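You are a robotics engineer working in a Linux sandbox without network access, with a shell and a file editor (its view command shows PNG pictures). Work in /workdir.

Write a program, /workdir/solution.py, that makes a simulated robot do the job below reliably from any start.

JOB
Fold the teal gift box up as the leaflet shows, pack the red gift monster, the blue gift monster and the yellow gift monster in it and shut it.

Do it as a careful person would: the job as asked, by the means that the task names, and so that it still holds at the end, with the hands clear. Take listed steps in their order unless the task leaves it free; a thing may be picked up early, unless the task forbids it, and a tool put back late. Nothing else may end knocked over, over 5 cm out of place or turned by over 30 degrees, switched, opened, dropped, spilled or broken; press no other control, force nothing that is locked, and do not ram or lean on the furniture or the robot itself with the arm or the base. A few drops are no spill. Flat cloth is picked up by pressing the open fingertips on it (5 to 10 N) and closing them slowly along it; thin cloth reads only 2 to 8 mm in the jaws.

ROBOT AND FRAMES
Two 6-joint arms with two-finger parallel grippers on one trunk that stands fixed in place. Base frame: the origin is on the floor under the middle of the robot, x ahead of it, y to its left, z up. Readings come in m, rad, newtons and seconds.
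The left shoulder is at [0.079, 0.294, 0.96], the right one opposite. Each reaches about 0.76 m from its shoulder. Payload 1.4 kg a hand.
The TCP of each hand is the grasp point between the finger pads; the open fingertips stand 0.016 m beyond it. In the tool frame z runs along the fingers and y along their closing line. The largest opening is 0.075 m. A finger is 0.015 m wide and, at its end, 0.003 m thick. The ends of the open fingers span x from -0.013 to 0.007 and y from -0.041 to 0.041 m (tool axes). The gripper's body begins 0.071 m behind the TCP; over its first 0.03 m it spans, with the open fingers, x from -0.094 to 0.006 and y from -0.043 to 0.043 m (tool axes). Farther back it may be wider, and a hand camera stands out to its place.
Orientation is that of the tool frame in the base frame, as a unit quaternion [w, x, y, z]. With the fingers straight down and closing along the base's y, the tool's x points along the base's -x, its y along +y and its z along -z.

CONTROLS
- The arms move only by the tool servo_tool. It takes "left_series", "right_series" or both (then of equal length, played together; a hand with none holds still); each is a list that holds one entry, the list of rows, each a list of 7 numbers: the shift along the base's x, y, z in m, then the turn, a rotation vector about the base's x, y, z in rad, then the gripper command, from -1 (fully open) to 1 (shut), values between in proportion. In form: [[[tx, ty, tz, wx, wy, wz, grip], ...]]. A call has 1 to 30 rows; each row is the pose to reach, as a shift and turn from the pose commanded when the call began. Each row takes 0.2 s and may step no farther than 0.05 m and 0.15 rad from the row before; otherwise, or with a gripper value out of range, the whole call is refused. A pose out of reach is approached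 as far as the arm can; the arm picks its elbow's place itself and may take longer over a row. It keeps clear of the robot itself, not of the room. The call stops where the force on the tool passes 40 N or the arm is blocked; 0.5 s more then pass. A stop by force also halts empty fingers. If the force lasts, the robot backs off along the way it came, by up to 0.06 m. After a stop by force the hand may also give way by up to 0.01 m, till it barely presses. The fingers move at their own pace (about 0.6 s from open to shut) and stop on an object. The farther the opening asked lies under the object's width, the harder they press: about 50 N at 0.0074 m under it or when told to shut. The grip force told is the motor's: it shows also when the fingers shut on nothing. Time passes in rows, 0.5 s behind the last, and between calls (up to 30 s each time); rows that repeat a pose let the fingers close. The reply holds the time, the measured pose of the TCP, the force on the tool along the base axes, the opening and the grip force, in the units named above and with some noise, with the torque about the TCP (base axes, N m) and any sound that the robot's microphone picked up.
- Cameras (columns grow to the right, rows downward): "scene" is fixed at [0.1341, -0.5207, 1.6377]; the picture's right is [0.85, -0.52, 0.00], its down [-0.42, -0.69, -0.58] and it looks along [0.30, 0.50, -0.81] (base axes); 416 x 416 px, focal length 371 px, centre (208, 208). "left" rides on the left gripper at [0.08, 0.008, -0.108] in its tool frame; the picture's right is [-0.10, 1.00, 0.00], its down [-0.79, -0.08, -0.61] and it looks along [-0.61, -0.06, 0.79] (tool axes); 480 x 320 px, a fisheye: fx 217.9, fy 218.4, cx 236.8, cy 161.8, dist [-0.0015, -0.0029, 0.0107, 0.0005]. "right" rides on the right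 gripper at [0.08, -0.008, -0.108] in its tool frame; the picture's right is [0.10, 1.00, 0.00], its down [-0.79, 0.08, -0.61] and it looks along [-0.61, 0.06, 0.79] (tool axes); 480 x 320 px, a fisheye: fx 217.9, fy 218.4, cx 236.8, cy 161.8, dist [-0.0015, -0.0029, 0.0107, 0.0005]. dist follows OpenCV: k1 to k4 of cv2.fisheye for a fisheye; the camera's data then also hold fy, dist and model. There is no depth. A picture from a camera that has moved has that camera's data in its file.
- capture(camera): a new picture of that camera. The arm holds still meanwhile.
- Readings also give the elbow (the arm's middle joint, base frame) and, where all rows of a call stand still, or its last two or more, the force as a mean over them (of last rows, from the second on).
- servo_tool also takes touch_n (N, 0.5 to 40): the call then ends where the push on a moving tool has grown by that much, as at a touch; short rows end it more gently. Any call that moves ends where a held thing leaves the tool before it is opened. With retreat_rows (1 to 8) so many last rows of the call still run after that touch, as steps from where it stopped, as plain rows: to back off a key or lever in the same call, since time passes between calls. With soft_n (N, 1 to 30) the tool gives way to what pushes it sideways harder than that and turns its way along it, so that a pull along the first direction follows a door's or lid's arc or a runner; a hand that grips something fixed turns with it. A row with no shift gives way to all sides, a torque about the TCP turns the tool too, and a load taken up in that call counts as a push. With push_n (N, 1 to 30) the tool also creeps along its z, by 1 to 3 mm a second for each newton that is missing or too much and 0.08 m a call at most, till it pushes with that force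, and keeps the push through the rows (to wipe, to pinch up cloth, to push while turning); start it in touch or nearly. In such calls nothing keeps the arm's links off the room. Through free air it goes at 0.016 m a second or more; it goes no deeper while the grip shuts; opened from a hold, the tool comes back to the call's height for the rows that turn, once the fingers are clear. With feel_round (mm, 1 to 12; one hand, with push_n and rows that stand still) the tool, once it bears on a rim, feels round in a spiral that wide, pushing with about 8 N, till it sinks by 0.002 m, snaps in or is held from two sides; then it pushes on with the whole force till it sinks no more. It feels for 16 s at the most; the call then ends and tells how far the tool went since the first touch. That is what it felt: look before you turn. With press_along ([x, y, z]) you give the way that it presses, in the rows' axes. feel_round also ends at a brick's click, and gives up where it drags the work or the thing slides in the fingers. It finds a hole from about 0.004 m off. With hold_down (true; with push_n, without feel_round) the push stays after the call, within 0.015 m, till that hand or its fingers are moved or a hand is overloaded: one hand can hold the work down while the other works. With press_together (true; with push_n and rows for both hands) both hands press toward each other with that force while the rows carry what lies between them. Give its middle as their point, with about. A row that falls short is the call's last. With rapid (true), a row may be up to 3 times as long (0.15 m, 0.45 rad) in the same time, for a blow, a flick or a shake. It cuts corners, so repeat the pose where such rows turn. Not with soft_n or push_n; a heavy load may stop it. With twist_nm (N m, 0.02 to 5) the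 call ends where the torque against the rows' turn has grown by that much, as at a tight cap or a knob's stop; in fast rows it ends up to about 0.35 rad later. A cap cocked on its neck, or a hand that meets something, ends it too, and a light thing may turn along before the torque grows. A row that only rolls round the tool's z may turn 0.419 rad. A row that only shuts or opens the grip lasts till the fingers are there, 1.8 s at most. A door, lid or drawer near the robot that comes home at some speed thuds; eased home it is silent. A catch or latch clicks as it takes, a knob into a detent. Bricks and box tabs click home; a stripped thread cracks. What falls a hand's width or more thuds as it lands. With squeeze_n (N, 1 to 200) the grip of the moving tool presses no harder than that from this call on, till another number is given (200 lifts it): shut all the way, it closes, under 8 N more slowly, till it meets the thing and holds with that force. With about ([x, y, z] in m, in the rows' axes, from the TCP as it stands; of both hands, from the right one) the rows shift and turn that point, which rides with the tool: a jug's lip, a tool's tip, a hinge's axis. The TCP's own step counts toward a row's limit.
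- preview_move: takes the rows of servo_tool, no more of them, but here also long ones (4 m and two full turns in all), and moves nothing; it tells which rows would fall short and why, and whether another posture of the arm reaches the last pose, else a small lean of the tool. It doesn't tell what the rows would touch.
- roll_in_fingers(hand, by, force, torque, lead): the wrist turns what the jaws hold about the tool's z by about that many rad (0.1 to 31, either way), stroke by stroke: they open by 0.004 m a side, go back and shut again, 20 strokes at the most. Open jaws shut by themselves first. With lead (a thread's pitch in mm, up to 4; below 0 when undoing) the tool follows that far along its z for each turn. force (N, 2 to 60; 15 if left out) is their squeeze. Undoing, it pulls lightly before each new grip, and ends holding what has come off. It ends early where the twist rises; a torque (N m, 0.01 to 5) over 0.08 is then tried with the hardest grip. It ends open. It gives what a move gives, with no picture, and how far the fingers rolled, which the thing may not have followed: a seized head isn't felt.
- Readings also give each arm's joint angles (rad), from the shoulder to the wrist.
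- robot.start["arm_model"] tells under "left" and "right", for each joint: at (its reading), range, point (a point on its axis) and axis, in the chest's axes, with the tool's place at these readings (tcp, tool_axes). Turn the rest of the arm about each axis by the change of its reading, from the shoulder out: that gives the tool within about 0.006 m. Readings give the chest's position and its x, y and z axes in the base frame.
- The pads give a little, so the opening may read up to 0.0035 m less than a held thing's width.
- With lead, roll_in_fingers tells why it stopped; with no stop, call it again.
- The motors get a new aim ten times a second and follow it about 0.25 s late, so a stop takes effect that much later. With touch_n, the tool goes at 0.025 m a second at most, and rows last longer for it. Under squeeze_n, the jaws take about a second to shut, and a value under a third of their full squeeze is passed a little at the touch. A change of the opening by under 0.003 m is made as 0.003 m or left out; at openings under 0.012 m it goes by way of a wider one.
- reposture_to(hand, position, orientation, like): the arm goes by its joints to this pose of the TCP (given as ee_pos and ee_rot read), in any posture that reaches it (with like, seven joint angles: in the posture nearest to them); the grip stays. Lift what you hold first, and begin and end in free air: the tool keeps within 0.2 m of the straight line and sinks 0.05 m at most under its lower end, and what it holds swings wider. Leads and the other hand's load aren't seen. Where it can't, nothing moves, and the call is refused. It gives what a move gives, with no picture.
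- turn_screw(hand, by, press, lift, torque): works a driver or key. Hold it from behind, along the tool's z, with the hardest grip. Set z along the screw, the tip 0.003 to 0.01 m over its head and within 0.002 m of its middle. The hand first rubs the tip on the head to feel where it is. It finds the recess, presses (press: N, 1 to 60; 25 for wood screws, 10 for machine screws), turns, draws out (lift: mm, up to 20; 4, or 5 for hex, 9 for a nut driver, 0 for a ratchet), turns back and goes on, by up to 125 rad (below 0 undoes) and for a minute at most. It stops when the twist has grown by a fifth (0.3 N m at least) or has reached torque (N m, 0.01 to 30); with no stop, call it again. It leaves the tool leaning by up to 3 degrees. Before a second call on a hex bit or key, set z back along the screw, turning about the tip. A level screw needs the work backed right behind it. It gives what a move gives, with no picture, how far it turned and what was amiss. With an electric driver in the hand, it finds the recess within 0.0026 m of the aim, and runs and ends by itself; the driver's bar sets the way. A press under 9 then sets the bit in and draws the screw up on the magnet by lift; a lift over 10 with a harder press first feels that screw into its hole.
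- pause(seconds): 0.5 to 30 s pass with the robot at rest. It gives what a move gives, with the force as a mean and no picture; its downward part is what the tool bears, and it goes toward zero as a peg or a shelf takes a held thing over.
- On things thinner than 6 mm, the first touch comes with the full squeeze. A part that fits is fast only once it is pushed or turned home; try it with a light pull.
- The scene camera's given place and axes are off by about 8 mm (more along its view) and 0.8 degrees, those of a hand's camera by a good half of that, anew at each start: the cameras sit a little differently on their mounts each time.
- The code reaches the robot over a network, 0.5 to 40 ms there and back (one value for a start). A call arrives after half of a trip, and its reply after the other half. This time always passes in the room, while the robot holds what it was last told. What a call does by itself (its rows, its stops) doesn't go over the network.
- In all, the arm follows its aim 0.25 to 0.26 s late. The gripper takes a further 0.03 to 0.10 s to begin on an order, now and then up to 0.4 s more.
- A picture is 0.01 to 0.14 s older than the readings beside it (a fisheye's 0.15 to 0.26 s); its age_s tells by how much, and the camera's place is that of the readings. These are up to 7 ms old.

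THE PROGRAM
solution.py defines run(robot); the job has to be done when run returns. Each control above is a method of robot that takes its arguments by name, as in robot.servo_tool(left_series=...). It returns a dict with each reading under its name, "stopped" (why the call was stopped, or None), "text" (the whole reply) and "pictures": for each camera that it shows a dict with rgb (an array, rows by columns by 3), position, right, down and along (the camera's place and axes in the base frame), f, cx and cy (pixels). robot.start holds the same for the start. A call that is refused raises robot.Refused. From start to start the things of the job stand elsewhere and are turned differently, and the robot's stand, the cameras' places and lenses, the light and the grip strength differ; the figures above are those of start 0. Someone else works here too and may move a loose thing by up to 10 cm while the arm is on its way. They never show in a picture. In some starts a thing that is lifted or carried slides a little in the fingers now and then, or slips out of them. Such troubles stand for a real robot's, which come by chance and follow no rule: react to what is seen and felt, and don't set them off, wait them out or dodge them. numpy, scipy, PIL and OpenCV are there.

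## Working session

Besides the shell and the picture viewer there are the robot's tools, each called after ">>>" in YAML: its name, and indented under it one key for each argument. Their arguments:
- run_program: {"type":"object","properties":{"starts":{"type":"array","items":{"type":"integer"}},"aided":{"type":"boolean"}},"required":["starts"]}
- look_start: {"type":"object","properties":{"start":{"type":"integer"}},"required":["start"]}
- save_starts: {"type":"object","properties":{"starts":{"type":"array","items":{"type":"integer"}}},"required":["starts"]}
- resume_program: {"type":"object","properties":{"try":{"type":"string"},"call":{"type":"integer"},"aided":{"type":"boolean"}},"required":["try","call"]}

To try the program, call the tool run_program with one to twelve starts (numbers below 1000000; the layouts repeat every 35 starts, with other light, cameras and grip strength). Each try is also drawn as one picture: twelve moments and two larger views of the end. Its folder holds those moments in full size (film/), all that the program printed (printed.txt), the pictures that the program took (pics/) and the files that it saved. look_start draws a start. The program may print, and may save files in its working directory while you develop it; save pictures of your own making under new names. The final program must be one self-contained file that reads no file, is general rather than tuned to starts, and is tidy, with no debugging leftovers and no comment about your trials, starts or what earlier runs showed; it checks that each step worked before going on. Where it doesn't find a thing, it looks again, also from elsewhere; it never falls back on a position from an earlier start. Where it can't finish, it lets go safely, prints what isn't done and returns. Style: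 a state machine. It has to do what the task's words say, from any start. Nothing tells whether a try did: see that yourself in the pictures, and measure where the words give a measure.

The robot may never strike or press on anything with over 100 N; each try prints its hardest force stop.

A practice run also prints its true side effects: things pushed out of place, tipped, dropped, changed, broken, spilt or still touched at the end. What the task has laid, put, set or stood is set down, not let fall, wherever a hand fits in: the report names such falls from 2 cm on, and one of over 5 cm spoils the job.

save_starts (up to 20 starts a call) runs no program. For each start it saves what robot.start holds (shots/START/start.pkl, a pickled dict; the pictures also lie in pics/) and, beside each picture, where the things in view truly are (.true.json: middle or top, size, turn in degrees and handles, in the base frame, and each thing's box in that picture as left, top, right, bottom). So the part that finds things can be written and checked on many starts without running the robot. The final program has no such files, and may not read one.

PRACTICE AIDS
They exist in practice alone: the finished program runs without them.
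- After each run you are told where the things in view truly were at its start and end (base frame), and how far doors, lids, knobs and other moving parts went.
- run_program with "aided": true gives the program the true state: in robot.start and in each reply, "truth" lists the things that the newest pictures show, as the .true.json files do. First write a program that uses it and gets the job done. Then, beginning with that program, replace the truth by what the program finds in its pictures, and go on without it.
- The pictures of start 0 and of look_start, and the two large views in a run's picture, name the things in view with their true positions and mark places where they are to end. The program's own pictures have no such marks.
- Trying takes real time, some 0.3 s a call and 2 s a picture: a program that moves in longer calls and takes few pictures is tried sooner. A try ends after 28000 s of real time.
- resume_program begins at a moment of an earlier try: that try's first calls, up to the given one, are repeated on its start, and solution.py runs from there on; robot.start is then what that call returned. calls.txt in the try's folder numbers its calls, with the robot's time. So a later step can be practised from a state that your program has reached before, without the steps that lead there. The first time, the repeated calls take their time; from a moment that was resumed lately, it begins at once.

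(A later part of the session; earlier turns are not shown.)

```bash
cd /workdir; sed -n 283,470p src/g_job.py
```

```text
                    + [grip(places[-1], stay=1), grip(places[-1], gap=36, stay=2), grip(places[-1], 70)])
        missed = (self.goal - self.box.place) * (self.goal is self.dragged_to and norm(self.goal - self.box.place) < 25)
        route, lid_up = self.table.route(self.box, self.goal + 0.7 * missed), self.box.angles["lid"] > 20
        choice = self.first_able(ways, ((arm, s, pitch, roll, share) for share in (1, 0.6, 0.3) for pitch in (0, 15, -15, 30)
                                        for arm in self.arms for s in ([0] if lid_up else [arm.side, -arm.side]) for roll in (0, 180)))
        arm, share = choice[0], choice[-1]
        self.move({other: self.park(other) for other in self.arms if other is not arm})
        self.ready({arm: ways(*choice)[0]})
        self.expect(place=route[max(2, int(len(route) * share)) - 1])
        path = ways(*choice, slack=10)
        self.move({arm: path[1:3]})
        self.rep(f"taken {choice[1:]} -> {self.hoped.place.round()}", arm)
        self.gripped(arm)
        self.move({arm: path[3:-2]}, laden=True)
        self.settle(arm, within=6, tries=1)
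        self.rep("dragged", arm)
        self.dragged_to = self.goal
        self.move({arm: path[-2:]})

    # ------------------------------------------------------------ sides and ears

    def scoop(self):
        """The left hand gets the flat blank's edge between its fingers. One pad lifts the edge by its corner, while
        the right hand holds the blank; it then turns so that its other corner goes under."""
        L, R = self.arms
        B, holder, corner = self.box.frame, aim(-30, 12), (-6, 0, 16)

        def pad(at, tilt, pitch, yaw, push=0, down=0, **k):
            return Way(B, at, aim(tilt, pitch, 0, yaw), OPEN, 1, (push, 0, -down), corner, **k)
        B = self.ready({L: pad((-152, 6, 30), 5, -4, -8), R: Way(B, (120, 0, 30), holder, 0)})
        self.move({R: [Way(B, (120, 6, 3), holder, step=6), Way(B, (120, 6, 3), holder, push=(0, 0, -18), rows=3)],
                   L: [pad((-150, 6, 0), 5, -4, -8, 0, 1, step=6, stay=2), pad((-138, 6, 0), 5, -4, -8, 7, 2, rows=4)]})
        self.rep("push", L, R)
        c = B.local(L.pose()((-6, OPEN / 2, 16))) + (0, 0, 21)
        for way in [pad(c, 5, -4, -8, 7, rows=6), pad(c, 5, 35, -8, 7, turn=5), pad(c, 15, 35, 4, 6, turn=5), pad(c, 32, 35, 4, 4.3, turn=5), pad(c, 49, 35, 2, 3, turn=5),
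                    pad(c + (10, 0, -3), 57, 29, 0, 1, turn=5), pad(c + (22, 0, -6), 64, 15, 0, turn=5)]:
            self.move({L: way})
            self.rep(f"scoop {B.local(L.pose()((-6, OPEN / 2, 16))).round()}", L)
        self.move({L: Way(L.pose(L.goal), (0, 0, 16), EYE, 0, rows=4)}, hold=2)
        self.rep("grip", L)
        self.gripped(L)
        self.move({R: [Way(B, (120, 6, 10), holder, rows=3), Way(B, (190, 0, 110), aim(-45, 15), OPEN)]})
        self.move({L: Way(B, (-106, 0, 50), aim(64, 15), step=15)}, laden=True)

    def raise_sides(self):
        """The left hand lifts the blank by one side, the right hand takes the other, and both bend them up."""
        L, R = self.arms
        slant, bent = {L: 15, R: 25 + 15 * self.lean}, self.box.angles["left side"]

        def on_side(arm, angle, high=0, r=0, **k):
            r = r + 20 + 3 * arm.side
            return Way(self.box.frame, (arm.side * (89 + r * cos(angle)), 0, high + MID + r * sin(angle)), aim(-arm.side * (90 - angle), slant[arm]), **k)
        if bent < 25:
            self.scoop()
            bent = 0
        else:
            self.ready({L: on_side(L, bent, r=70, gap=30)})
            self.move({L: [on_side(L, bent, step=15), on_side(L, bent, gap=0, stay=2)]})
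            self.gripped(L)
        B, under = self.box.frame, aim(-64, slant[R])
        self.expect({"left side": 46, "right side": 46})
        self.move({L: on_side(L, bent + 10, 130, step=15), R: Way(B, (170, 0, 63), under, OPEN, -1)}, laden=True)
        self.move({R: Way(B, (108, 0, 33), under, OPEN, -1, step=15)})
        self.rep("under", L, R)
        self.move({L: on_side(L, bent + 18, 45, step=12), R: on_side(R, 26, 45, finger=-1, step=4)})
        self.rep("level", L, R)
        self.move({L: on_side(L, bent + 26, 45, rows=4), R: on_side(R, 26, 45, gap=0, finger=-1, rows=5)}, hold=2)
        self.rep("grip", L, R)
        first = {L: bent + 26, R: 26}
        self.move({arm: [on_side(arm, first[arm] + (89 - first[arm]) * k, 45 * min(1, 1.6 * (1 - k))) for k in np.linspace(0.1, 1, 10)] for arm in self.arms}, hold=6)
        self.rep("both", L, R)
        self.move({arm: [on_side(arm, angle) for angle in np.linspace(82, 54, 5)] + [on_side(arm, 50, gap=30, rows=2), on_side(arm, 50, r=55)] for arm in self.arms})

    @staticmethod
    def gripped(arm, least=1):
        if arm.opening < least:
            raise Halt(f"the {arm.name} hand is empty")

    def beside(self, arm):
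        """Where and how the other hand holds the base down while this one works on its side."""
        return (-arm.side * 25, 0), aim(arm.side * 35, 15 + 20 * self.lean * (arm.side < 0))

    def hover(self, at, R):
        return Way(self.box.frame, (*at, CARD + 65), R, 0)

    def hold(self, at, R, force=12):
        B, at = self.box.frame, np.array([*at, CARD])
        return [Way(B, at + (0, 0, 22), R, step=25), Way(B, at, R, step=6), Way(B, at, R, push=(0, 0, -force), rows=3)]

    @staticmethod
    def let_go(arm):
        f = arm.pose(arm.goal)
        return [Way(WORLD, f((0, 0, 16)), f.R, rows=2), Way(WORLD, f((0, 0, 16)) + (0, 0, 75), f.R)]

    def insist(self, arm, way, along, beyond=0):
        """Pushes ever harder along this direction, till the hand is so far beyond the way-point."""
        for more in 0.5, 0.6, 0.8, 1:
            if self.robot and -arm.error() @ along < beyond:
                way.push = way.push + more * along
                self.move({arm: way}, hold=1)
                self.rep("insisted", arm)

    def press_side(self, hand):
        """Presses a side far over, so that it springs back to upright."""
        arm, other = self.hands(hand)
        s, name, r, top = arm.side, hand + " side", 37, 160
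        start, spot = self.box.angles[name], self.beside(arm)

        def at(angle, r=r, off=0, force=0, **k):
            B, push = self.box.frame, force * np.array([-s * sin(angle), 0, cos(angle)]) - (0, 0, force / 4)
            return Way(B, B.local(self.box.panel(name, angle)((s * (89 + r), 0, -off))), aim(-s * 48, 15 + 15 * self.lean * (s > 0)), 30, -s, push, **k)
        B = self.ready({other: self.hover(*spot), arm: at(start, 80, 10)})
        self.expect({name: 86, hand + " front ear": -35, hand + " back ear": -35})
        self.move({other: self.hold(*spot), arm: at(start, r, 8, step=15)})
        self.rep("ready", arm, other)
        self.move({arm: [at(a, force=min(5 + (a - 60) / 40, 0.15 * (a - start))) for a in np.linspace(start, 135, 10)]})
        self.rep("135", arm)
        force = 7
        for _ in range(5):
            self.move({arm: at(top, force=force, rows=2)})
            x, _, z = B.local(arm.pose()((0, -s * arm.opening / 2, 16)))
            angle = np.degrees(np.arctan2(z - MID - 2.5, s * x - 89)) % 360
            self.rep(f"top {angle:.0f}", arm)
            if angle > top - 2:
                break
            force += min(4, 0.8 + 0.2 * (top - angle))
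        self.move({arm: at(top, force=force + 3, rows=3, stay=CREASING)})
        self.rep("held", arm)
        self.move({arm: [at(a, force=max(0, a - 90) / 12) for a in np.linspace(145, 82, 7)] + [at(78, 80, 10)], other: []})
        self.move({other: self.let_go(other)})

    def turn_ear(self, hand, which):
        """Takes an ear from above and turns it in, past the angles at which a finger's push would jam it against the table."""
        arm, other = self.hands(hand)
        s, end, side, ear = arm.side, -1 if which == "front" else 1, hand + " side", f"{hand} {which} ear"
        stand, start, spot = self.box.angles[side], self.box.angles[ear], self.beside(arm)

        def ways(arm, top, pitch, roll, slack=3):
            def grip(angle, high=0, **k):
                F = self.box.bent({side: np.interp(angle, (0, 30), (stand, 83))}).panel(ear, angle)
                return Way(F, (s * (89 + 27 + high), end * (71 + 38), MID), aim(-s * 90, pitch, roll + 90 + 90 * end), slack=slack, turn=12, **k)
            free = rest(top) + 10
            return ([grip(start, 65, gap=36), grip(start, step=15), grip(start, gap=0, stay=2)] + [grip(a) for a in np.linspace(start, top, 11)[1:]]
                    + [grip(top, stay=1), grip((top + free) / 2), grip(free), grip(free, gap=44, stay=2), grip(free, 60)])
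        choice = self.first_able(ways, product([arm], (76, 68, 60) if end < 0 else (20,), (0, 12, -12), (0, 180)))
        self.ready({other: self.hover(*spot), arm: ways(*choice)[0]})
        self.expect({ear: rest(choice[1])})
        path = ways(*choice, slack=10)
        self.move({other: self.hold(*spot), arm: path[1:3]})
        self.rep(f"taken {choice[1:]}", arm)
        self.gripped(arm)
        self.move({arm: path[3:-4]})
        self.rep("turned", arm)
        self.move({arm: path[-4:]})
        self.move({other: self.let_go(other)})

    def fold_ear(self, hand, which):
        """Sweeps an ear round and pinches it against its side, so that it springs back square."""
        arm, other = self.hands(hand)
        s, end, side, ear = arm.side, -1 if which == "front" else 1, hand + " side", f"{hand} {which} ear"
        tilt, pitch = {(-1, -1): (10, 8), (-1, 1): (15, 8 + 8 * self.lean), (1, -1): (12 + 14 * self.lean, 8), (1, 1): (22 + 6 * self.lean, 33 + 10 * self.lean)}[s, end]
        start, flank, spot = self.box.angles[side], -26 if end < 0 else 7, self.beside(arm)

        def at(angle, lean, gap, off=0, high=0, force=0, near=0, **k):
            B, F = self.box.frame, self.box.bent({side: lean}).panel(ear, angle)
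            t = np.interp(angle, (25, 65, 140, 175), (38, 35, 35, 38) if end < 0 else (39, 32, 34, 38))
            gap = min(gap, t * sin(max(90, angle)) + np.interp(angle, (135, 155, 175), (32, 10, 0)))
            off = off + (end < 0) * np.interp(angle, (0, 30, 75, 120), (0, 9, 9, 0))
            p = F((s * (89 + 46), end * (71 + t), -8 * max(0, cos(angle))))
            push = force * 44 / t * F.R[:, 2] @ B.R * (angle < 100, 1, 0) - (0, 0, (pitch > 30 and 40 < angle < 140) * 0.4)
            for slant in np.arange(min(pitch, angle / 7.5) if end < 0 else pitch, -20, -2):
                way = Way(B, B.local(p) + (s * off, -end * near, high), aim(-s * tilt, slant), gap, s, push, (flank, 0, -4), **k)
                room = way.tool()([(7, -s * gap / 2, 16), (-10, -s * gap / 2, 16)])[:, 2].min() - TABLE - high - 10
                way.at[2] -= np.clip(room, 0, np.interp(angle, (60, 105), (6 if end < 0 else 10, 0)))
                if not meets_trunk(way.tool(), 8):
                    break
            return way
        out = max(0, 14 - 58 * sin(np.clip(self.box.angles[ear], -90, 15 * (end < 0))))
        B = self.ready({other: self.hover(*spot), arm: at(0, start, 30, out, 50, near=18)})
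        self.expect({ear: 92})
        self.move({other: self.hold(*spot), arm: at(0, start, 30, out, near=18, step=20, stay=1)})
        self.settle(arm, within=7)
        self.rep("beside", arm)
        lean = 75 if end < 0 else 83
        self.move({arm: [at(0, start, 30, min(out, 20), force=0.4, near=11, step=12), at(0, 89, 30, force=0.9, near=5, step=12), at(15, 89, 30, force=1.3),
                         at(30, 87, 35, force=1.4), at(45, 85, 42, force=1.4), at(60, lean + 4, 56, force=1.4)]})
        self.rep("begun", arm)
        sweep = [at(a, lean, 70, force=1 + a / 140) for a in (75, 90, 105, 120, 135)]
```

```bash
cd /workdir; sed -n 470,660p src/g_job.py
```

```text
        sweep = [at(a, lean, 70, force=1 + a / 140) for a in (75, 90, 105, 120, 135)]
        self.move({arm: sweep})
        self.rep("swept", arm)
        self.insist(arm, sweep[-1], -end * B.R[:, 1], 3)
        shut = at(175, 88 - tilt, 2, rows=2)
        self.move({arm: [at(143, lean, 45, force=2.1), at(150, lean, 30, force=2.2), at(163, 88 - tilt, 15, force=2.4), shut]}, hold=2)
        self.rep("pinched", arm)
        if not self.robot or 4 < arm.opening < 9 and abs(arm.error() @ B.R[:, 1]) < 11:
            self.tucked |= {(hand, which)}
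        else:
            self.expect({ear: 30})

        def outside(x, gap, high=0, **k):
            return Way(B, (s * x, B.local(shut.at)[1], 48 + high), B.R.T @ shut.R, gap, -s, point=(flank, 0, -4), **k)
        self.move({arm: [outside(93, 20), outside(91, OPEN, rows=4, stay=1), outside(100, OPEN, 10), outside(105, OPEN, 50)]})
        self.move({other: self.let_go(other)})

    # ------------------------------------------------------------ front wall

    def take_wall(self, arm, grip):
        """Grips a standing wall from above; gives the box's frame."""
        B = self.ready({arm: grip(self.box.frame, 65, gap=36)})
        self.move({arm: [grip(B, step=15), grip(B, gap=0, stay=2)]})
        self.rep("taken", arm)
        self.gripped(arm)
        return B

    def tip_forward(self):
        """Tips the box over its front crease, so that the front wall stays up a little."""
        L = self.left

        def grip(F, high=0, angle=0, **k):
            way = Way(F.turned(rot(x=angle), np.array([0, -74, 0])), (-55, 71, 22 + high), aim(0, 0, -90), **k)
            way.push = np.array([0, 0, -min(3.0, angle / 5)])
            return way
        self.move({self.right: self.park(self.right)})
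        B = self.take_wall(L, grip)
        self.expect({"front wall": 20})
        self.move({L: [grip(B, 0, a, turn=5) for a in np.linspace(0, 54, 11)[1:]]}, laden=True)
        self.rep("tipped", L)
        self.move({L: [grip(B, 0, a) for a in np.linspace(54, 0, 8)[1:]] + [grip(B, gap=36, stay=2), grip(B, 70)]})

    def on_front(self, wall, top=0, fold=0, y=-176):
        """The place on the inner wall, in the box's axes, where the left hand works."""
        return self.box.frame.local(self.box.bent({"front wall": wall, "wall top": top, "inner wall": fold}).panel("inner wall")((-25, y, 0)))

    def roll_wall(self, holder):
        """Stands the front wall up, first with one finger and then with the other, which goes on to roll its top inward."""
        L, R = self.arms
        start, bent_top, bent_fold = (max(0, self.box.angles[name]) for name in ("front wall", "wall top", "inner wall"))

        def lift(wall, force, gap=OPEN, off=(0, 0, 0), step=12, **k):
            at = self.on_front(wall, 2 * force, 2 * force) + (0, 0, -np.interp(wall, (20, 30), (14, 20))) + off
            return Way(self.box.frame, at, aim(15, 0, -90), gap, -1, (0, force, 0), step=step, **k)

        def over(wall, top, fold, gap, push=(0, 0), off=(0, 0, 0), step=10, **k):
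            more = np.maximum(0, np.array([bent_top + min(2 * top, 22) - top, bent_fold + min(2 * fold, 12) - fold])) * (start > 35)
            wall, (top, fold) = max(wall, start), more + (top, fold)
            total = wall + top + fold
            edge = self.on_front(wall, top, fold) + (0, -5, -11)
            face = self.on_front(wall, top, fold, -166) + (0, np.interp(total, (150, 210), (-2.5, 0)), 0)
            at = edge + (face - edge) * np.clip((total - 85) / 30, 0, 1) + off
            return Way(self.box.frame, at, aim(15, 0, -90), gap, 1, rot(x=-more.sum() / 4) @ (0, *push), step=step, **k)
        if start > 35:
            self.ready({R: self.hover(*holder), L: over(40, 0, 0, 0, off=(0, -14, 50), step=40)})
            self.move({R: self.hold(*holder), L: over(40, 0, 0, 0, off=(0, -14, -3), step=15)})
        else:
            self.ready({R: self.hover(*holder), L: lift(start, 0, off=(0, -7, 80), step=40)})
            self.move({R: self.hold(*holder), L: lift(start, 0, off=(0, -7, 0), step=15)})
            self.settle(L, within=7)
            self.rep("ready", L, R)
            self.move({L: [lift(start, 0.5, off=(0, 2, 0), stay=1), lift(30, 1), lift(40, 1.1), lift(50, 1.3), lift(60, 1.5), lift(72, 1.7, 60),
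                           lift(85, 2, 45), lift(90, 3, 45, stay=1)]})
            self.rep("first", L)
            self.move({L: [lift(70, 1.2, 40), lift(55, 0.5, 40), lift(42, 0, 40, (0, -10, 0)), lift(42, 0, 40, (0, -10, 40), stay=1),
                           over(40, 0, 0, 0, off=(0, -10, 30), stay=1), over(40, 0, 0, 0, off=(0, -10, -3), step=15)]})
        self.rep("second", L)
        self.move({L: [over(41, 0, 0, 0, (0.6, 0), (0, 2, -3), stay=1), over(50, 2, 1, 0, (0.9, 0), (0, 1, -2)), over(60, 3, 2, 0, (1.2, 0)),
                       over(76, 4, 4, 15, (1.7, 0)), over(90, 8, 7, 40, (3.2, -1))]})
        self.rep("upright", L)
        self.move({L: [over(91, 18, 13, 55, (5, -3)), over(91, 36, 12, 70, (4, -3.6)), over(91, 55, 11, 75, (2.8, -4))]})
        self.rep("up", L)
        self.move({L: [over(90, 75, 10, 75, (1.5, -4.5)), over(89, 88, 14, 75, (0.5, -6.3))]})
        self.rep("level", L)
        self.move({L: [over(85, 90, 32, 75, (-0.8, -7.2)), over(78, 90, 52, 65, (-1.5, -6.3)), over(82, 90, 60, 45, (-1, -5), rows=2)]})
        self.rep("over", L)
        if L.error()[2] < -16 or L.error() @ self.box.frame.R[:, 1] > 13:
            raise Halt("the front wall does not roll over the ears")

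    def prop_wall(self, holder):
        """Stands up a front wall that is rolled already with one finger, and brings the other down on its inner wall."""
        L, R = self.arms
        start = self.box.angles["front wall"]

        def prop(wall, force=0, gap=OPEN, pitch=30, off=(0, 0, 0), down=0, **k):
            at = self.box.frame.local(self.box.panel("front wall", wall)((-25, -112, 0))) + off
            return Way(self.box.frame, at, aim(15, pitch, -90), gap, -1, (0, force, -down), **k)
        self.ready({R: self.hover(*holder), L: prop(start, off=(0, -22, 70))})
        self.move({R: self.hold(*holder), L: prop(start, off=(0, -22, 0), step=15)})
        self.rep("ready", L, R)
        self.move({L: [prop(start, off=(0, -8, 0), step=10), prop(70, 2, step=8), prop(90, 5, step=6, stay=1), prop(90, 5, 44, rows=3)]})
        self.rep("propped", L)
        self.move({L: [prop(90, 4, 42, 0, (0, 0, -4), 3, turn=5), prop(90, 2, 42, 0, (0, 0, -18), 5, rows=3)]})
        self.rep("over", L)

    def front_wall(self):
        """The left hand rolls the front wall over the ears and pinches it; the right hand presses its tabs home."""
        L, R = self.arms
        rolled = self.box.angles["wall top"] + self.box.angles["inner wall"] > 80
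        self.expect({"front wall": 90, "wall top": 82, "inner wall": 97})
        holder = (12, 46 if rolled else 36), aim(-38, 15 + 12 * self.lean, 40)
        (self.prop_wall if rolled else self.roll_wall)(holder)

        def pinch(gap, z=5, down=0, y=-70.5, pull=0, **k):
            return Way(self.box.frame, (-27, y, z), aim(19, 0, -90), gap, push=(0, -pull, -down), **k)

        for down in 3, 5, 8:
            self.move({L: [pinch(30, 5, down, -63, rows=3, stay=1), pinch(12, 5, 1, rows=2), pinch(0, rows=2)]}, hold=3)
            self.rep(f"pinched {down}", L)
            if L.opening < 9.3:
                break
        presser = aim(-41, 2)
        self.move({R: [self.let_go(R)[0], self.hover((60, 35), holder[1]), Way(self.box.frame, (85, 10, 80), presser), Way(self.box.frame, (75, -67, 75), presser)]})
        loosen = [pinch(0, pull=1.5, rows=2), pinch(11.5, pull=1.5, rows=2, stay=2), pinch(11.5)]    # the inner wall must slide, but not spring off
        self.press_tabs(R, (65, -67), presser, {L: loosen})
        self.move({L: [pinch(40, stay=2), pinch(40, 80)], R: self.let_go(R)})

    def press_tabs(self, arm, at, R, meanwhile):
        """Presses on the inner edge of the front wall's top, and a little to either side of it, till both tabs click."""
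        def tip(aside, z, down=0, **k):
            return Way(self.box.frame, (at[0], at[1] + aside, z), R, 0, push=(0, down / 20, -down), **k)
        for aside in 0, 5, -5:
            self.move({arm: tip(aside, 64, step=8, stay=1)})
            self.settle(arm, within=2.5, tries=3)
            self.rep("above", arm)
            self.move({arm: tip(aside, 53, 7, step=6, rows=2)}, hold=1)
            for down in 9, 15:
                self.move({arm: tip(aside, 53, down, rows=2, stay=2)} | meanwhile)
                self.rep(f"press {down}", arm, *meanwhile)
                self.latched = self.clicks > 1 or not self.robot
                if self.latched:
                    break
            self.move({arm: [tip(aside, 53, 3, rows=3), tip(aside, 53, rows=2)]})
            if self.latched:
                break

    def seat(self):
        """Presses home a front wall that is folded but has not clicked."""
        L = self.left
        self.move({self.right: self.park(self.right)})
        self.ready({L: Way(self.box.frame, (-20, -66, 100), aim(15), 0)})
        self.expect({"front wall": 90, "wall top": 82, "inner wall": 97})
        self.press_tabs(L, (-20, -66), aim(15), {})
        self.move({L: self.let_go(L)})

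    # ------------------------------------------------------------ back wall, wings and flap

    def back_wall(self):
        """The left hand rolls the box over onto its back wall."""
        L, R = self.arms

        def grip(F, high=0, angle=0, **k):
            way = Way(F.turned(rot(x=-angle), np.array([0, 74, 0])), (0, -70, 24 + high), aim(0, 38, 0, -90), **k)
            way.push = np.array([0, 0, -min(2.5, angle / 10)])
            return way
        self.move({R: self.park(R)})
        B = self.take_wall(L, grip)
        self.expect({"back wall": 30})
        self.move({L: [grip(B, 0, a) for a in np.linspace(0, 90, 15)[1:]]}, hold=1, laden=True)
        self.rep("rolled", L)
        self.sagged = False
        self.move({L: [grip(B, 0, a) for a in np.linspace(90, 0, 13)[1:]] + [grip(B, gap=40, stay=2), grip(B, 110)]})

    def raise_wings(self):
        """Both hands take the wings by their edges and bend them up."""
        L, R = self.arms
        first, top, free, slant = 32 + 6 * self.lean, 90 - 8 * self.lean, 55, {L: -8 + 15 * self.lean, R: 1 + 17 * self.lean}
        names = {arm: arm.name + " lid wing" for arm in self.arms}
        start = {arm: self.box.angles[names[arm]] for arm in self.arms}

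        def edge(arm, angle, back=0, **k):
            s, angle = arm.side, max(angle, start[arm])
            F = crease(self.box.panel("lid"), names[arm], s)
            return Way(F, swung(s, angle, 22), aim(-s * (90 - max(angle, first)), slant[arm]), point=(0, 0, 16 + back), **k)
        self.ready({arm: [edge(arm, 55, 120, gap=OPEN), edge(arm, 0, 60)] for arm in self.arms})
        self.expect({names[arm]: max(start[arm], rest(top)) for arm in self.arms} | {"back wall": self.box.angles["back wall"]})
        self.move({arm: [edge(arm, 0, step=15, stay=1), edge(arm, first, gap=0, rows=5, stay=2)] for arm in self.arms})
        self.rep("edge", L, R)
        for arm in self.arms:
            self.gripped(arm)
        self.move({arm: [edge(arm, a, turn=12) for a in np.linspace(first, top, 8)[1:]] for arm in self.arms}, hold=1)
```

```bash
cd /workdir; cat src/a_geom.py src/b_arm.py
```

```text
"""Folds the teal gift box from its flat blank, packs the three gift monsters in it and shuts it.

It folds the sides, ears, front wall, lid wings, back wall and flap; then come the monsters and the lid.
Between steps a model of the box is fitted to the hand cameras' pictures. Its folds tell whether the last step
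worked and which comes next, and its place whether the box must first be moved to where the arms reach well.
"""
import re
from collections import Counter
from contextlib import suppress
from copy import copy
from itertools import accumulate, product

import cv2
import numpy as np
from scipy.ndimage import map_coordinates
from scipy.spatial import cKDTree
from scipy.spatial.transform import Rotation
from scipy.stats import theilslopes

# Lengths are in millimetres, angles in degrees and forces in newtons unless said otherwise.
TABLE = 740.0
EYE = np.eye(3)


class Halt(Exception):
    """A step cannot be carried on."""


def sin(a):
    return np.sin(np.radians(a))


def cos(a):
    return np.cos(np.radians(a))


def wrap(a):
    return (a + 180) % 360 - 180


def norm(v):
    return np.linalg.norm(v, axis=-1)


def unit(v):
    return v / (norm(v)[..., None] + 1e-12)


def dot(a, b):
    return (a * b).sum(-1)


def expr(w):
    """Rotation matrix of a rotation vector in radians."""
    return cv2.Rodrigues(np.asarray(w, float))[0]


def logr(R):
    return Rotation.from_matrix(R).as_rotvec()


def rot(x=0.0, y=0.0, z=0.0):
    return expr(np.radians([x, y, z]))


def aim(tilt=0.0, pitch=0.0, roll=0.0, yaw=0.0):
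    """Tool orientation in the box's axes. At zero the fingers point down and close along x, with the
    camera to the front; tilt swings them toward +x, pitch toward +y, roll turns the camera toward +x."""
    return rot(z=yaw) @ rot(y=-tilt) @ rot(x=pitch) @ rot(z=90 + roll) @ np.diag([-1.0, 1.0, -1.0])


class Frame:
    """A rigid frame."""

    def __init__(self, R=EYE, p=(0, 0, 0)):
        self.R, self.p = np.array(R, float), np.array(p, float)

    def __call__(self, points):
        return self.p + np.asarray(points, float) @ self.R.T

    def local(self, points):
        return (np.asarray(points, float) - self.p) @ self.R

    def sub(self, R=EYE, at=(0, 0, 0)):
        return Frame(self.R @ R, self(at))

    def turned(self, R, about):
        return self.sub(R, about - R @ about)

    def __matmul__(self, other):
        return self.sub(other.R, other.p)

    def inverse(self):
        return Frame(self.R.T, -self.p @ self.R)

    def nudged(self, twist):
        """Shifted and turned (radians) along its own axes."""
        return self.sub(expr(twist[3:]), twist[:3])

    def twist_to(self, other):
        return np.r_[self.local(other.p), logr(self.R.T @ other.R)]


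WORLD = Frame()


def on_table(x, y, yaw):
    return Frame(rot(z=yaw), (x, y, TABLE))


def placed(places, local):
    """Places on the table (x, y, yaw), from those given relative to other places."""
    (x, y, yaw), (u, v, turn) = np.moveaxis(places, -1, 0), np.moveaxis(local, -1, 0)
    return np.stack([x + cos(yaw) * u - sin(yaw) * v, y + sin(yaw) * u + cos(yaw) * v, yaw + turn], -1)


# ---------------------------------------------------------------- arms

JOINTS = [0, 1, 3, 4, 5, 6]
STIFFNESS = np.array([80, 80, 80, 10, 10, 10]) * 1e3    # N mm per radian
OPEN = 75.0
ELBOW_BENT = 0.4    # radians; a straighter elbow gains no reach
JOINT_ROOM = np.array([0.04, 0.04, 0.24, 0.04, 0.04, 0.04])    # radians that planned poses keep from the joints' ends
MAX_LEAD = 100.0    # a command much farther from the tool than this counts as blocked
PALM = np.array([*product((7, -44, -94), (-45, 45), (-71, -90))])
WRIST = np.array([*product((-75, -13), (-31, 31), (-130, -190)), *product([96], (-18, 18), (-102, -128))])
FINGER = np.array([(0, 2, 16), (7, 11, -20), (-42, 11, -20), (7, 17, -41), (-68, 11, -41), (7, 22, -62), (-44, 16, -62), (-94, 10, -62), (7, 0, -62)])


def hand_parts(gap):
    """Points on the parts of a hand, in its own frame."""
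    return [WRIST, PALM] + [(FINGER + (0, gap / 2, 0)) * (1, s, 1) for s in (-1, 1)]


def meets_trunk(tool, margin=0):
    """Whether the hand would meet the robot's trunk or a shoulder."""
    x, y, z = tool([(80, 0, -115), (0, 0, 0), (-20, 35, -90), (-20, -35, -90), (-80, 27, -65), (-80, -27, -65), (-44, 0, -170)]).T
    return np.any((x < 196 + margin) & (z < 878 + margin) | (norm(np.c_[x, abs(y), z] - (80, 303, 960)) < 95))


class Chain:
    """Kinematics of one arm; joint angles are in radians."""

    def __init__(self, model, chest):
        self.points = (np.array(model["point"])[JOINTS] + chest) * 1000
        axes = np.array(model["axis"])[JOINTS]
        self.axes = axes / norm(axes)[:, None]
        self.zero = np.array(model["at"])[JOINTS]
        self.low, self.high = np.array(model["range"])[JOINTS].T
        self.low[2] = ELBOW_BENT
        self.tool = Frame(expr(logr(np.array(model["tool_axes"]).T)), (np.array(model["tcp"]) + chest) * 1000)

    def links(self, q):
        """The tool's frame, and each joint's place and axis."""
        R, t, points, axes = EYE, np.zeros(3), np.empty((6, 3)), np.empty((6, 3))
        for i in range(6):
            points[i], axes[i] = R @ self.points[i] + t, R @ self.axes[i]
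            R = R @ expr(self.axes[i] * (q[i] - self.zero[i]))
            t = points[i] - R @ self.points[i]
        return Frame(R @ self.tool.R, R @ self.tool.p + t), points, axes

    def pose(self, q):
        return self.links(q)[0]

    def jacobian(self, q, point=(0, 0, 0)):
        tool, points, axes = self.links(q)
        return np.cross(axes, tool(point) - points).T

    def solve(self, goal, q, point=(0, 0, 0)):
        """Joint angles that bring this point of the tool to its goal, the tool leaning where it must.
        With them come the distance and the angle (degrees) that are left."""
        low, high, target = self.low + JOINT_ROOM, self.high - 0.04, goal(point)
        for i in range(80):
            tool, points, axes = self.links(q)
            weight = 200 if i < 20 else 25
            e = np.r_[target - tool(point), weight * logr(goal.R @ tool.R.T)]
            J = np.vstack([np.cross(axes, tool(point) - points).T, weight * axes.T])
            pull = J.T @ e
            J = J * ~((q <= low) & (pull < 0) | (q >= high) & (pull > 0))
            dq = np.linalg.solve(J.T @ J + (1 + 0.05 * e @ e + 30 * norm(e[:3])) * np.eye(6), J.T @ e)
            if e @ e < 1e-4 or i > 20 and np.abs(dq).max() < 1e-4:
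                break
            q = np.clip(q + dq * min(1, 0.4 / np.abs(dq).max()), low, high)
        return q, norm(e[:3]), np.degrees(norm(e[3:]) / weight)


class Way:
    """A way-point: a point of the hand goes to `at` in `frame`, with the tool turned as R and pushing with `push`.
    `finger` picks that point: the middle of the tips (0), the tip on the tool's +y (1) or -y (-1) side.
    An `escape` may begin too near other things."""

    def __init__(self, frame, at, R, gap=None, finger=0, push=(0, 0, 0), point=(0, 0, 16), step=40, turn=8, rows=1, stay=0, slack=10, margin=0, escape=False):
        self.at, self.R, self.push = frame(at), frame.R @ R, frame.R @ np.array(push, float)
        self.gap, self.finger, self.point, self.margin, self.escape = gap, finger, np.array(point, float), margin, escape
        self.step, self.turn, self.rows, self.stay, self.slack = step, np.radians(turn), rows, stay, slack

    def offset(self, gap):
        return self.point + (0, self.finger * gap / 2, 0)

    def tool(self):
        return Frame(self.R, self.at - self.R @ self.offset(self.gap or 0))


class Arm:
    """One arm: its calibration, and commands that allow for its soft, rubbing joints."""

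    def __init__(self, name, start):
        self.name, self.side = name, -1 if name == "left" else 1
        self.chain = Chain(start["arm_model"][name], start["chest position"])
        self.shoulder = self.chain.points[0, :2]
        self.offset, self.reach = np.zeros(6), np.array([0, 0, -4.0])
        self.q, self.table, self.most_lead = self.chain.zero, None, MAX_LEAD
        self.read(start)
        self.gap, self.sent, self.sent_q = self.opening, self.told, self.q
        self.relax()

    def read(self, reply):
        w, x, y, z = reply[self.name + "_ee_rot"]
        self.told = Frame(Rotation.from_quat([x, y, z, w]).as_matrix(), np.array(reply[self.name + "_ee_pos"]) * 1000)
        self.before, self.q = self.q, np.array(reply[self.name + "_joint angles"])[JOINTS]
        self.opening = reply[self.name + "_opening"] * 1000

    def relax(self):
        """Give up the goal and any push; the next move begins where the tool is."""
        self.goal, self.push = self.q.copy(), np.zeros(3)
        self.sense, self.trim, self.load = np.zeros(6), np.zeros(6), np.zeros(6)

    def pose(self, q=None):
        """Where the tool truly is at these joint readings."""
        return self.chain.pose((self.q if q is None else q) + self.offset).sub(at=self.reach)

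    def solve(self, frame, q, point=(0, 0, 16)):
        q, miss, lean = self.chain.solve(frame.sub(at=-self.reach), q + self.offset, point + self.reach)
        return q - self.offset, miss, lean

    def friction(self, q):
        """How far each joint trails its command, in radians."""
        tool, points, _ = self.chain.links(q)
        centres = np.array([points[2], points[3], points[4], points[5] + 50 * tool.R[:, 2]])
        weight = (norm((centres - points[0])[:, :2]) - 20) @ [7.4, 7.4, 8.8, 6.9]
        return np.array([0.004, 3e-6 * weight, 0.019, 0.019, 0.015, 0.014])

    def plan(self, ways):
        """Rows of (joint angles, push, push's joint lead, gap) through the way-points."""
        q, push, gap, rows = self.goal, self.push, self.gap, []
        tool = self.pose(q)
        for way in ways:
            start, turn = tool(way.offset(gap)), logr(way.R @ tool.R.T)
            last_gap = gap if way.gap is None else way.gap
            n = int(max(way.rows, np.ceil(norm(way.at - start) / way.step), np.ceil(norm(turn) / way.turn)))
            for k in np.arange(1, n + 1) / n:
                R, g, f = expr(turn * k) @ tool.R, gap + (last_gap - gap) * k, push + (way.push - push) * k
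                target = Frame(R, start + (way.at - start) * k - R @ way.offset(g))
                q, miss, lean = self.solve(target, q, way.offset(g))
                if miss > 2 or lean > (way.slack if k == 1 else 30):
                    raise Halt(f"the {self.name} hand cannot reach {target.p.round()}")
                load = self.chain.jacobian(q, way.offset(g) + self.reach).T @ f / STIFFNESS
                load *= min(1, self.most_lead * np.interp(q[2], (0.66, 0.84), (0.72, 1)) / max(norm(self.chain.jacobian(q) @ load), 1))
                share = next((share for share in (1, 0.8, 0.6) if way.escape or not meets_trunk(self.chain.pose(q + share * load))), None)
                if share is None:
                    raise Halt(f"the {self.name} hand would meet the trunk at {target.p.round()}")
                hand, margin = self.pose(q)(np.vstack(hand_parts(g))), way.margin if k == 1 else min(0, way.margin)
                if self.table and not way.escape and self.table.in_the_way(hand, self.chain.links(q)[1], margin):
                    raise Halt(f"the {self.name} arm would come too near something at {target.p.round()}")
                load = share * load
                rows.append((q, f, load, g))
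            rows += rows[-1:] * way.stay
            tool, push, gap = self.pose(q), way.push, last_gap
        return rows

    def can(self, ways):
        try:
            return bool(self.plan(ways))
        except Halt:
            return False

    def command(self, q, push, load, gap):
        change = q - self.goal
        self.sense = np.clip(self.sense + change / 0.003, -1, 1)
        self.trim = self.trim * np.exp(-np.abs(change) / 0.15)
        self.goal, self.push, self.load, self.gap = q, push, load, gap
        return self.lead(q)

    def lead(self, q):
        return np.clip(q + self.sense * self.friction(q) + self.trim + self.load, self.chain.low + 0.025, self.chain.high - 0.025)

    def force(self, lag):
        """The push of the fingertips that this lag of the joints amounts to."""
        weights = 1 / self.friction(self.q).clip(0.008)
        J = (self.chain.jacobian(self.q, (0, 0, 16)) / STIFFNESS * weights).T
        return np.linalg.lstsq(J, lag * weights, rcond=None)[0]

    def observe(self, limit):
        """Take what the joints trail by, beyond their friction, into the next commands."""
        lag, rub, moved = self.sent_q - self.q - self.load, self.friction(self.q), self.q - self.before
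        self.trim = np.where(np.abs(moved) > 0.002, lag - np.sign(moved) * rub, np.clip(self.trim, lag - rub, lag + rub))
        self.trim *= min(1, limit / max(norm(self.force(self.trim)), 0.01))

    def follow(self, q, push, load, gap):
        self.goal, self.push, self.load, self.gap = q, push, load, gap
        self.sense = np.clip((q - self.q) / 0.003, -1, 1)
        return self.lead(q)

    def error(self):
        return self.pose(self.goal).p - self.pose().p


class Rig:
    """Both arms, moved together."""

    def __init__(self, robot):
        self.robot, self.reply, self.clicks, self.astray = robot, robot.start, 0, False
        self.arms = self.left, self.right = Arm("left", robot.start), Arm("right", robot.start)

    def twin(self):
        """A copy that only plans its moves."""
        twin = copy(self)
        twin.robot, twin.arms = None, (copy(self.left), copy(self.right))
        twin.left, twin.right = twin.arms
        return twin

    def plans(self, paths):
        """The arms' rows, of one length."""
        plans = {arm: arm.plan(ways if isinstance(ways, list) else [ways]) or [(arm.goal, arm.push, arm.load, arm.gap)]
                 for arm, ways in paths.items()}
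        return [{arm: plan[min(i, len(plan) - 1)] for arm, plan in plans.items()} for i in range(max(map(len, plans.values()), default=0))]

    def move(self, paths, hold=0, laden=False, **options):
        """Go through the way-points at one go."""
        steps = self.plans(paths)
        self.play([{arm: (arm.command(*row), row[3]) for arm, row in step.items()} for step in steps + steps[-1:] * hold], laden, **options)

    def track(self, paths, limit=5):
        """Go row by row, and make up for whatever holds the hands back, up to `limit` newtons."""
        for step in self.plans(paths):
            for arm in step:
                arm.observe(limit)
            self.play([{arm: (arm.follow(*row), row[3]) for arm, row in step.items()}])

    def settle(self, *arms, within=1.5, tries=2, limit=2):
        """Takes out what the hands are off by in free air."""
        for _ in range(tries):
            off = {arm: [] for arm in arms if norm(arm.error()) > within}
            if off:
                self.track(off, limit)

    def play(self, steps, laden=False, **options):
        """Send rows of joint angles and gaps. It is no matter if a row falls slightly short, nor, unless `laden`,
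        if something leaves the jaws."""
        if steps and not self.robot:
            for arm in steps[-1]:
                arm.q, arm.opening = arm.goal, max(arm.gap, 2)
        held = {arm: (arm.sent_q, arm.gap) for arm in self.arms}
        while steps and self.robot:
            steps = self.in_short_rows(steps)
            stop = self.send(steps[:30], options)
            if not stop:
                steps = steps[30:]
                continue
            short = re.search(r"short by (\S+) m and (\S+) rad", stop)
            slight = short and float(short[1]) < 0.016 and float(short[2]) < 0.1
            if not slight and (laden or "left the tool" not in stop):
                raise Halt(f"the move was cut short ({stop})")
            row = int(re.search(r"row (\d+)", stop)[1])
            steps = [held | step for step in (steps[row:] or steps[row - 2:row - 1] if slight else steps[max(1, row - 1):])]

    @staticmethod
    def in_short_rows(steps):
        rows, last = [], {arm: (arm.sent_q, arm.sent) for arm in steps[0]}
        for step in steps:
            for n in range(1, 60):
                parts = {arm: np.linspace(last[arm][0], q, n + 1)[1:] for arm, (q, _) in step.items()}
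                poses = {arm: [last[arm][1]] + [arm.chain.pose(q) for q in part] for arm, part in parts.items()}
                if all(norm(a.p - b.p) < 48 and norm(logr(a.R @ b.R.T)) < 0.146 for p in poses.values() for a, b in zip(p, p[1:])):
                    break
            rows += [{arm: (parts[arm][i], step[arm][1]) for arm in step} for i in range(n)]
            last = {arm: (parts[arm][-1], poses[arm][-1]) for arm in step}
        return rows

    def send(self, rows, options):
        """One call of the robot; tells why it was stopped or fell short, if it did."""
        def entry(arm, q, gap):
            pose = arm.chain.pose(q)
            return [*((pose.p - arm.sent.p) / 1000).tolist(), *logr(pose.R @ arm.sent.R.T).tolist(), float(np.clip(1 - 2 * gap / OPEN, -1, 1))]
        self.take(self.robot.servo_tool(**{arm.name + "_series": [[entry(arm, *row[arm]) for row in rows]] for arm in rows[0]}, **options))
        for arm, (q, _) in rows[-1].items():
            arm.sent_q, arm.sent = q, arm.chain.pose(q)
        short = {arm: f"{key}: {how}" for arm in self.arms for key, how in self.reply.items() if key.startswith(arm.name + " hand")}
        for arm in self.arms if self.reply["stopped"] else short:
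            if f"({arm.name} hand): the arm was blocked" in str(self.reply["stopped"]):
                arm.most_lead = max(70, arm.most_lead - 15)
            arm.sent_q, arm.sent, self.astray = arm.q.copy(), arm.told, True
        return self.reply["stopped"] or ", ".join(short.values())

    def take(self, reply):
        self.reply = reply
        self.clicks += str(reply.get("heard", "")).count("click")
        for arm in self.arms:
            arm.read(reply)

    def resync(self):
        """After a cut-short move the pose that the robot is holding is only roughly known. This sets it anew, in free air."""
        with suppress(self.robot.Refused):
            for arm in self.arms if self.astray else ():
                q, pose = arm.q, arm.chain.pose(arm.q)
                x, y, z, w = Rotation.from_matrix(pose.R).as_quat().tolist()
                self.take(self.robot.reposture_to(hand=arm.name, position=(pose.p / 1000).tolist(), orientation=[w, x, y, z], like=np.insert(q, 2, 0).tolist()))
                arm.sent_q, arm.sent = q, pose
                arm.relax()
            self.astray = False
```

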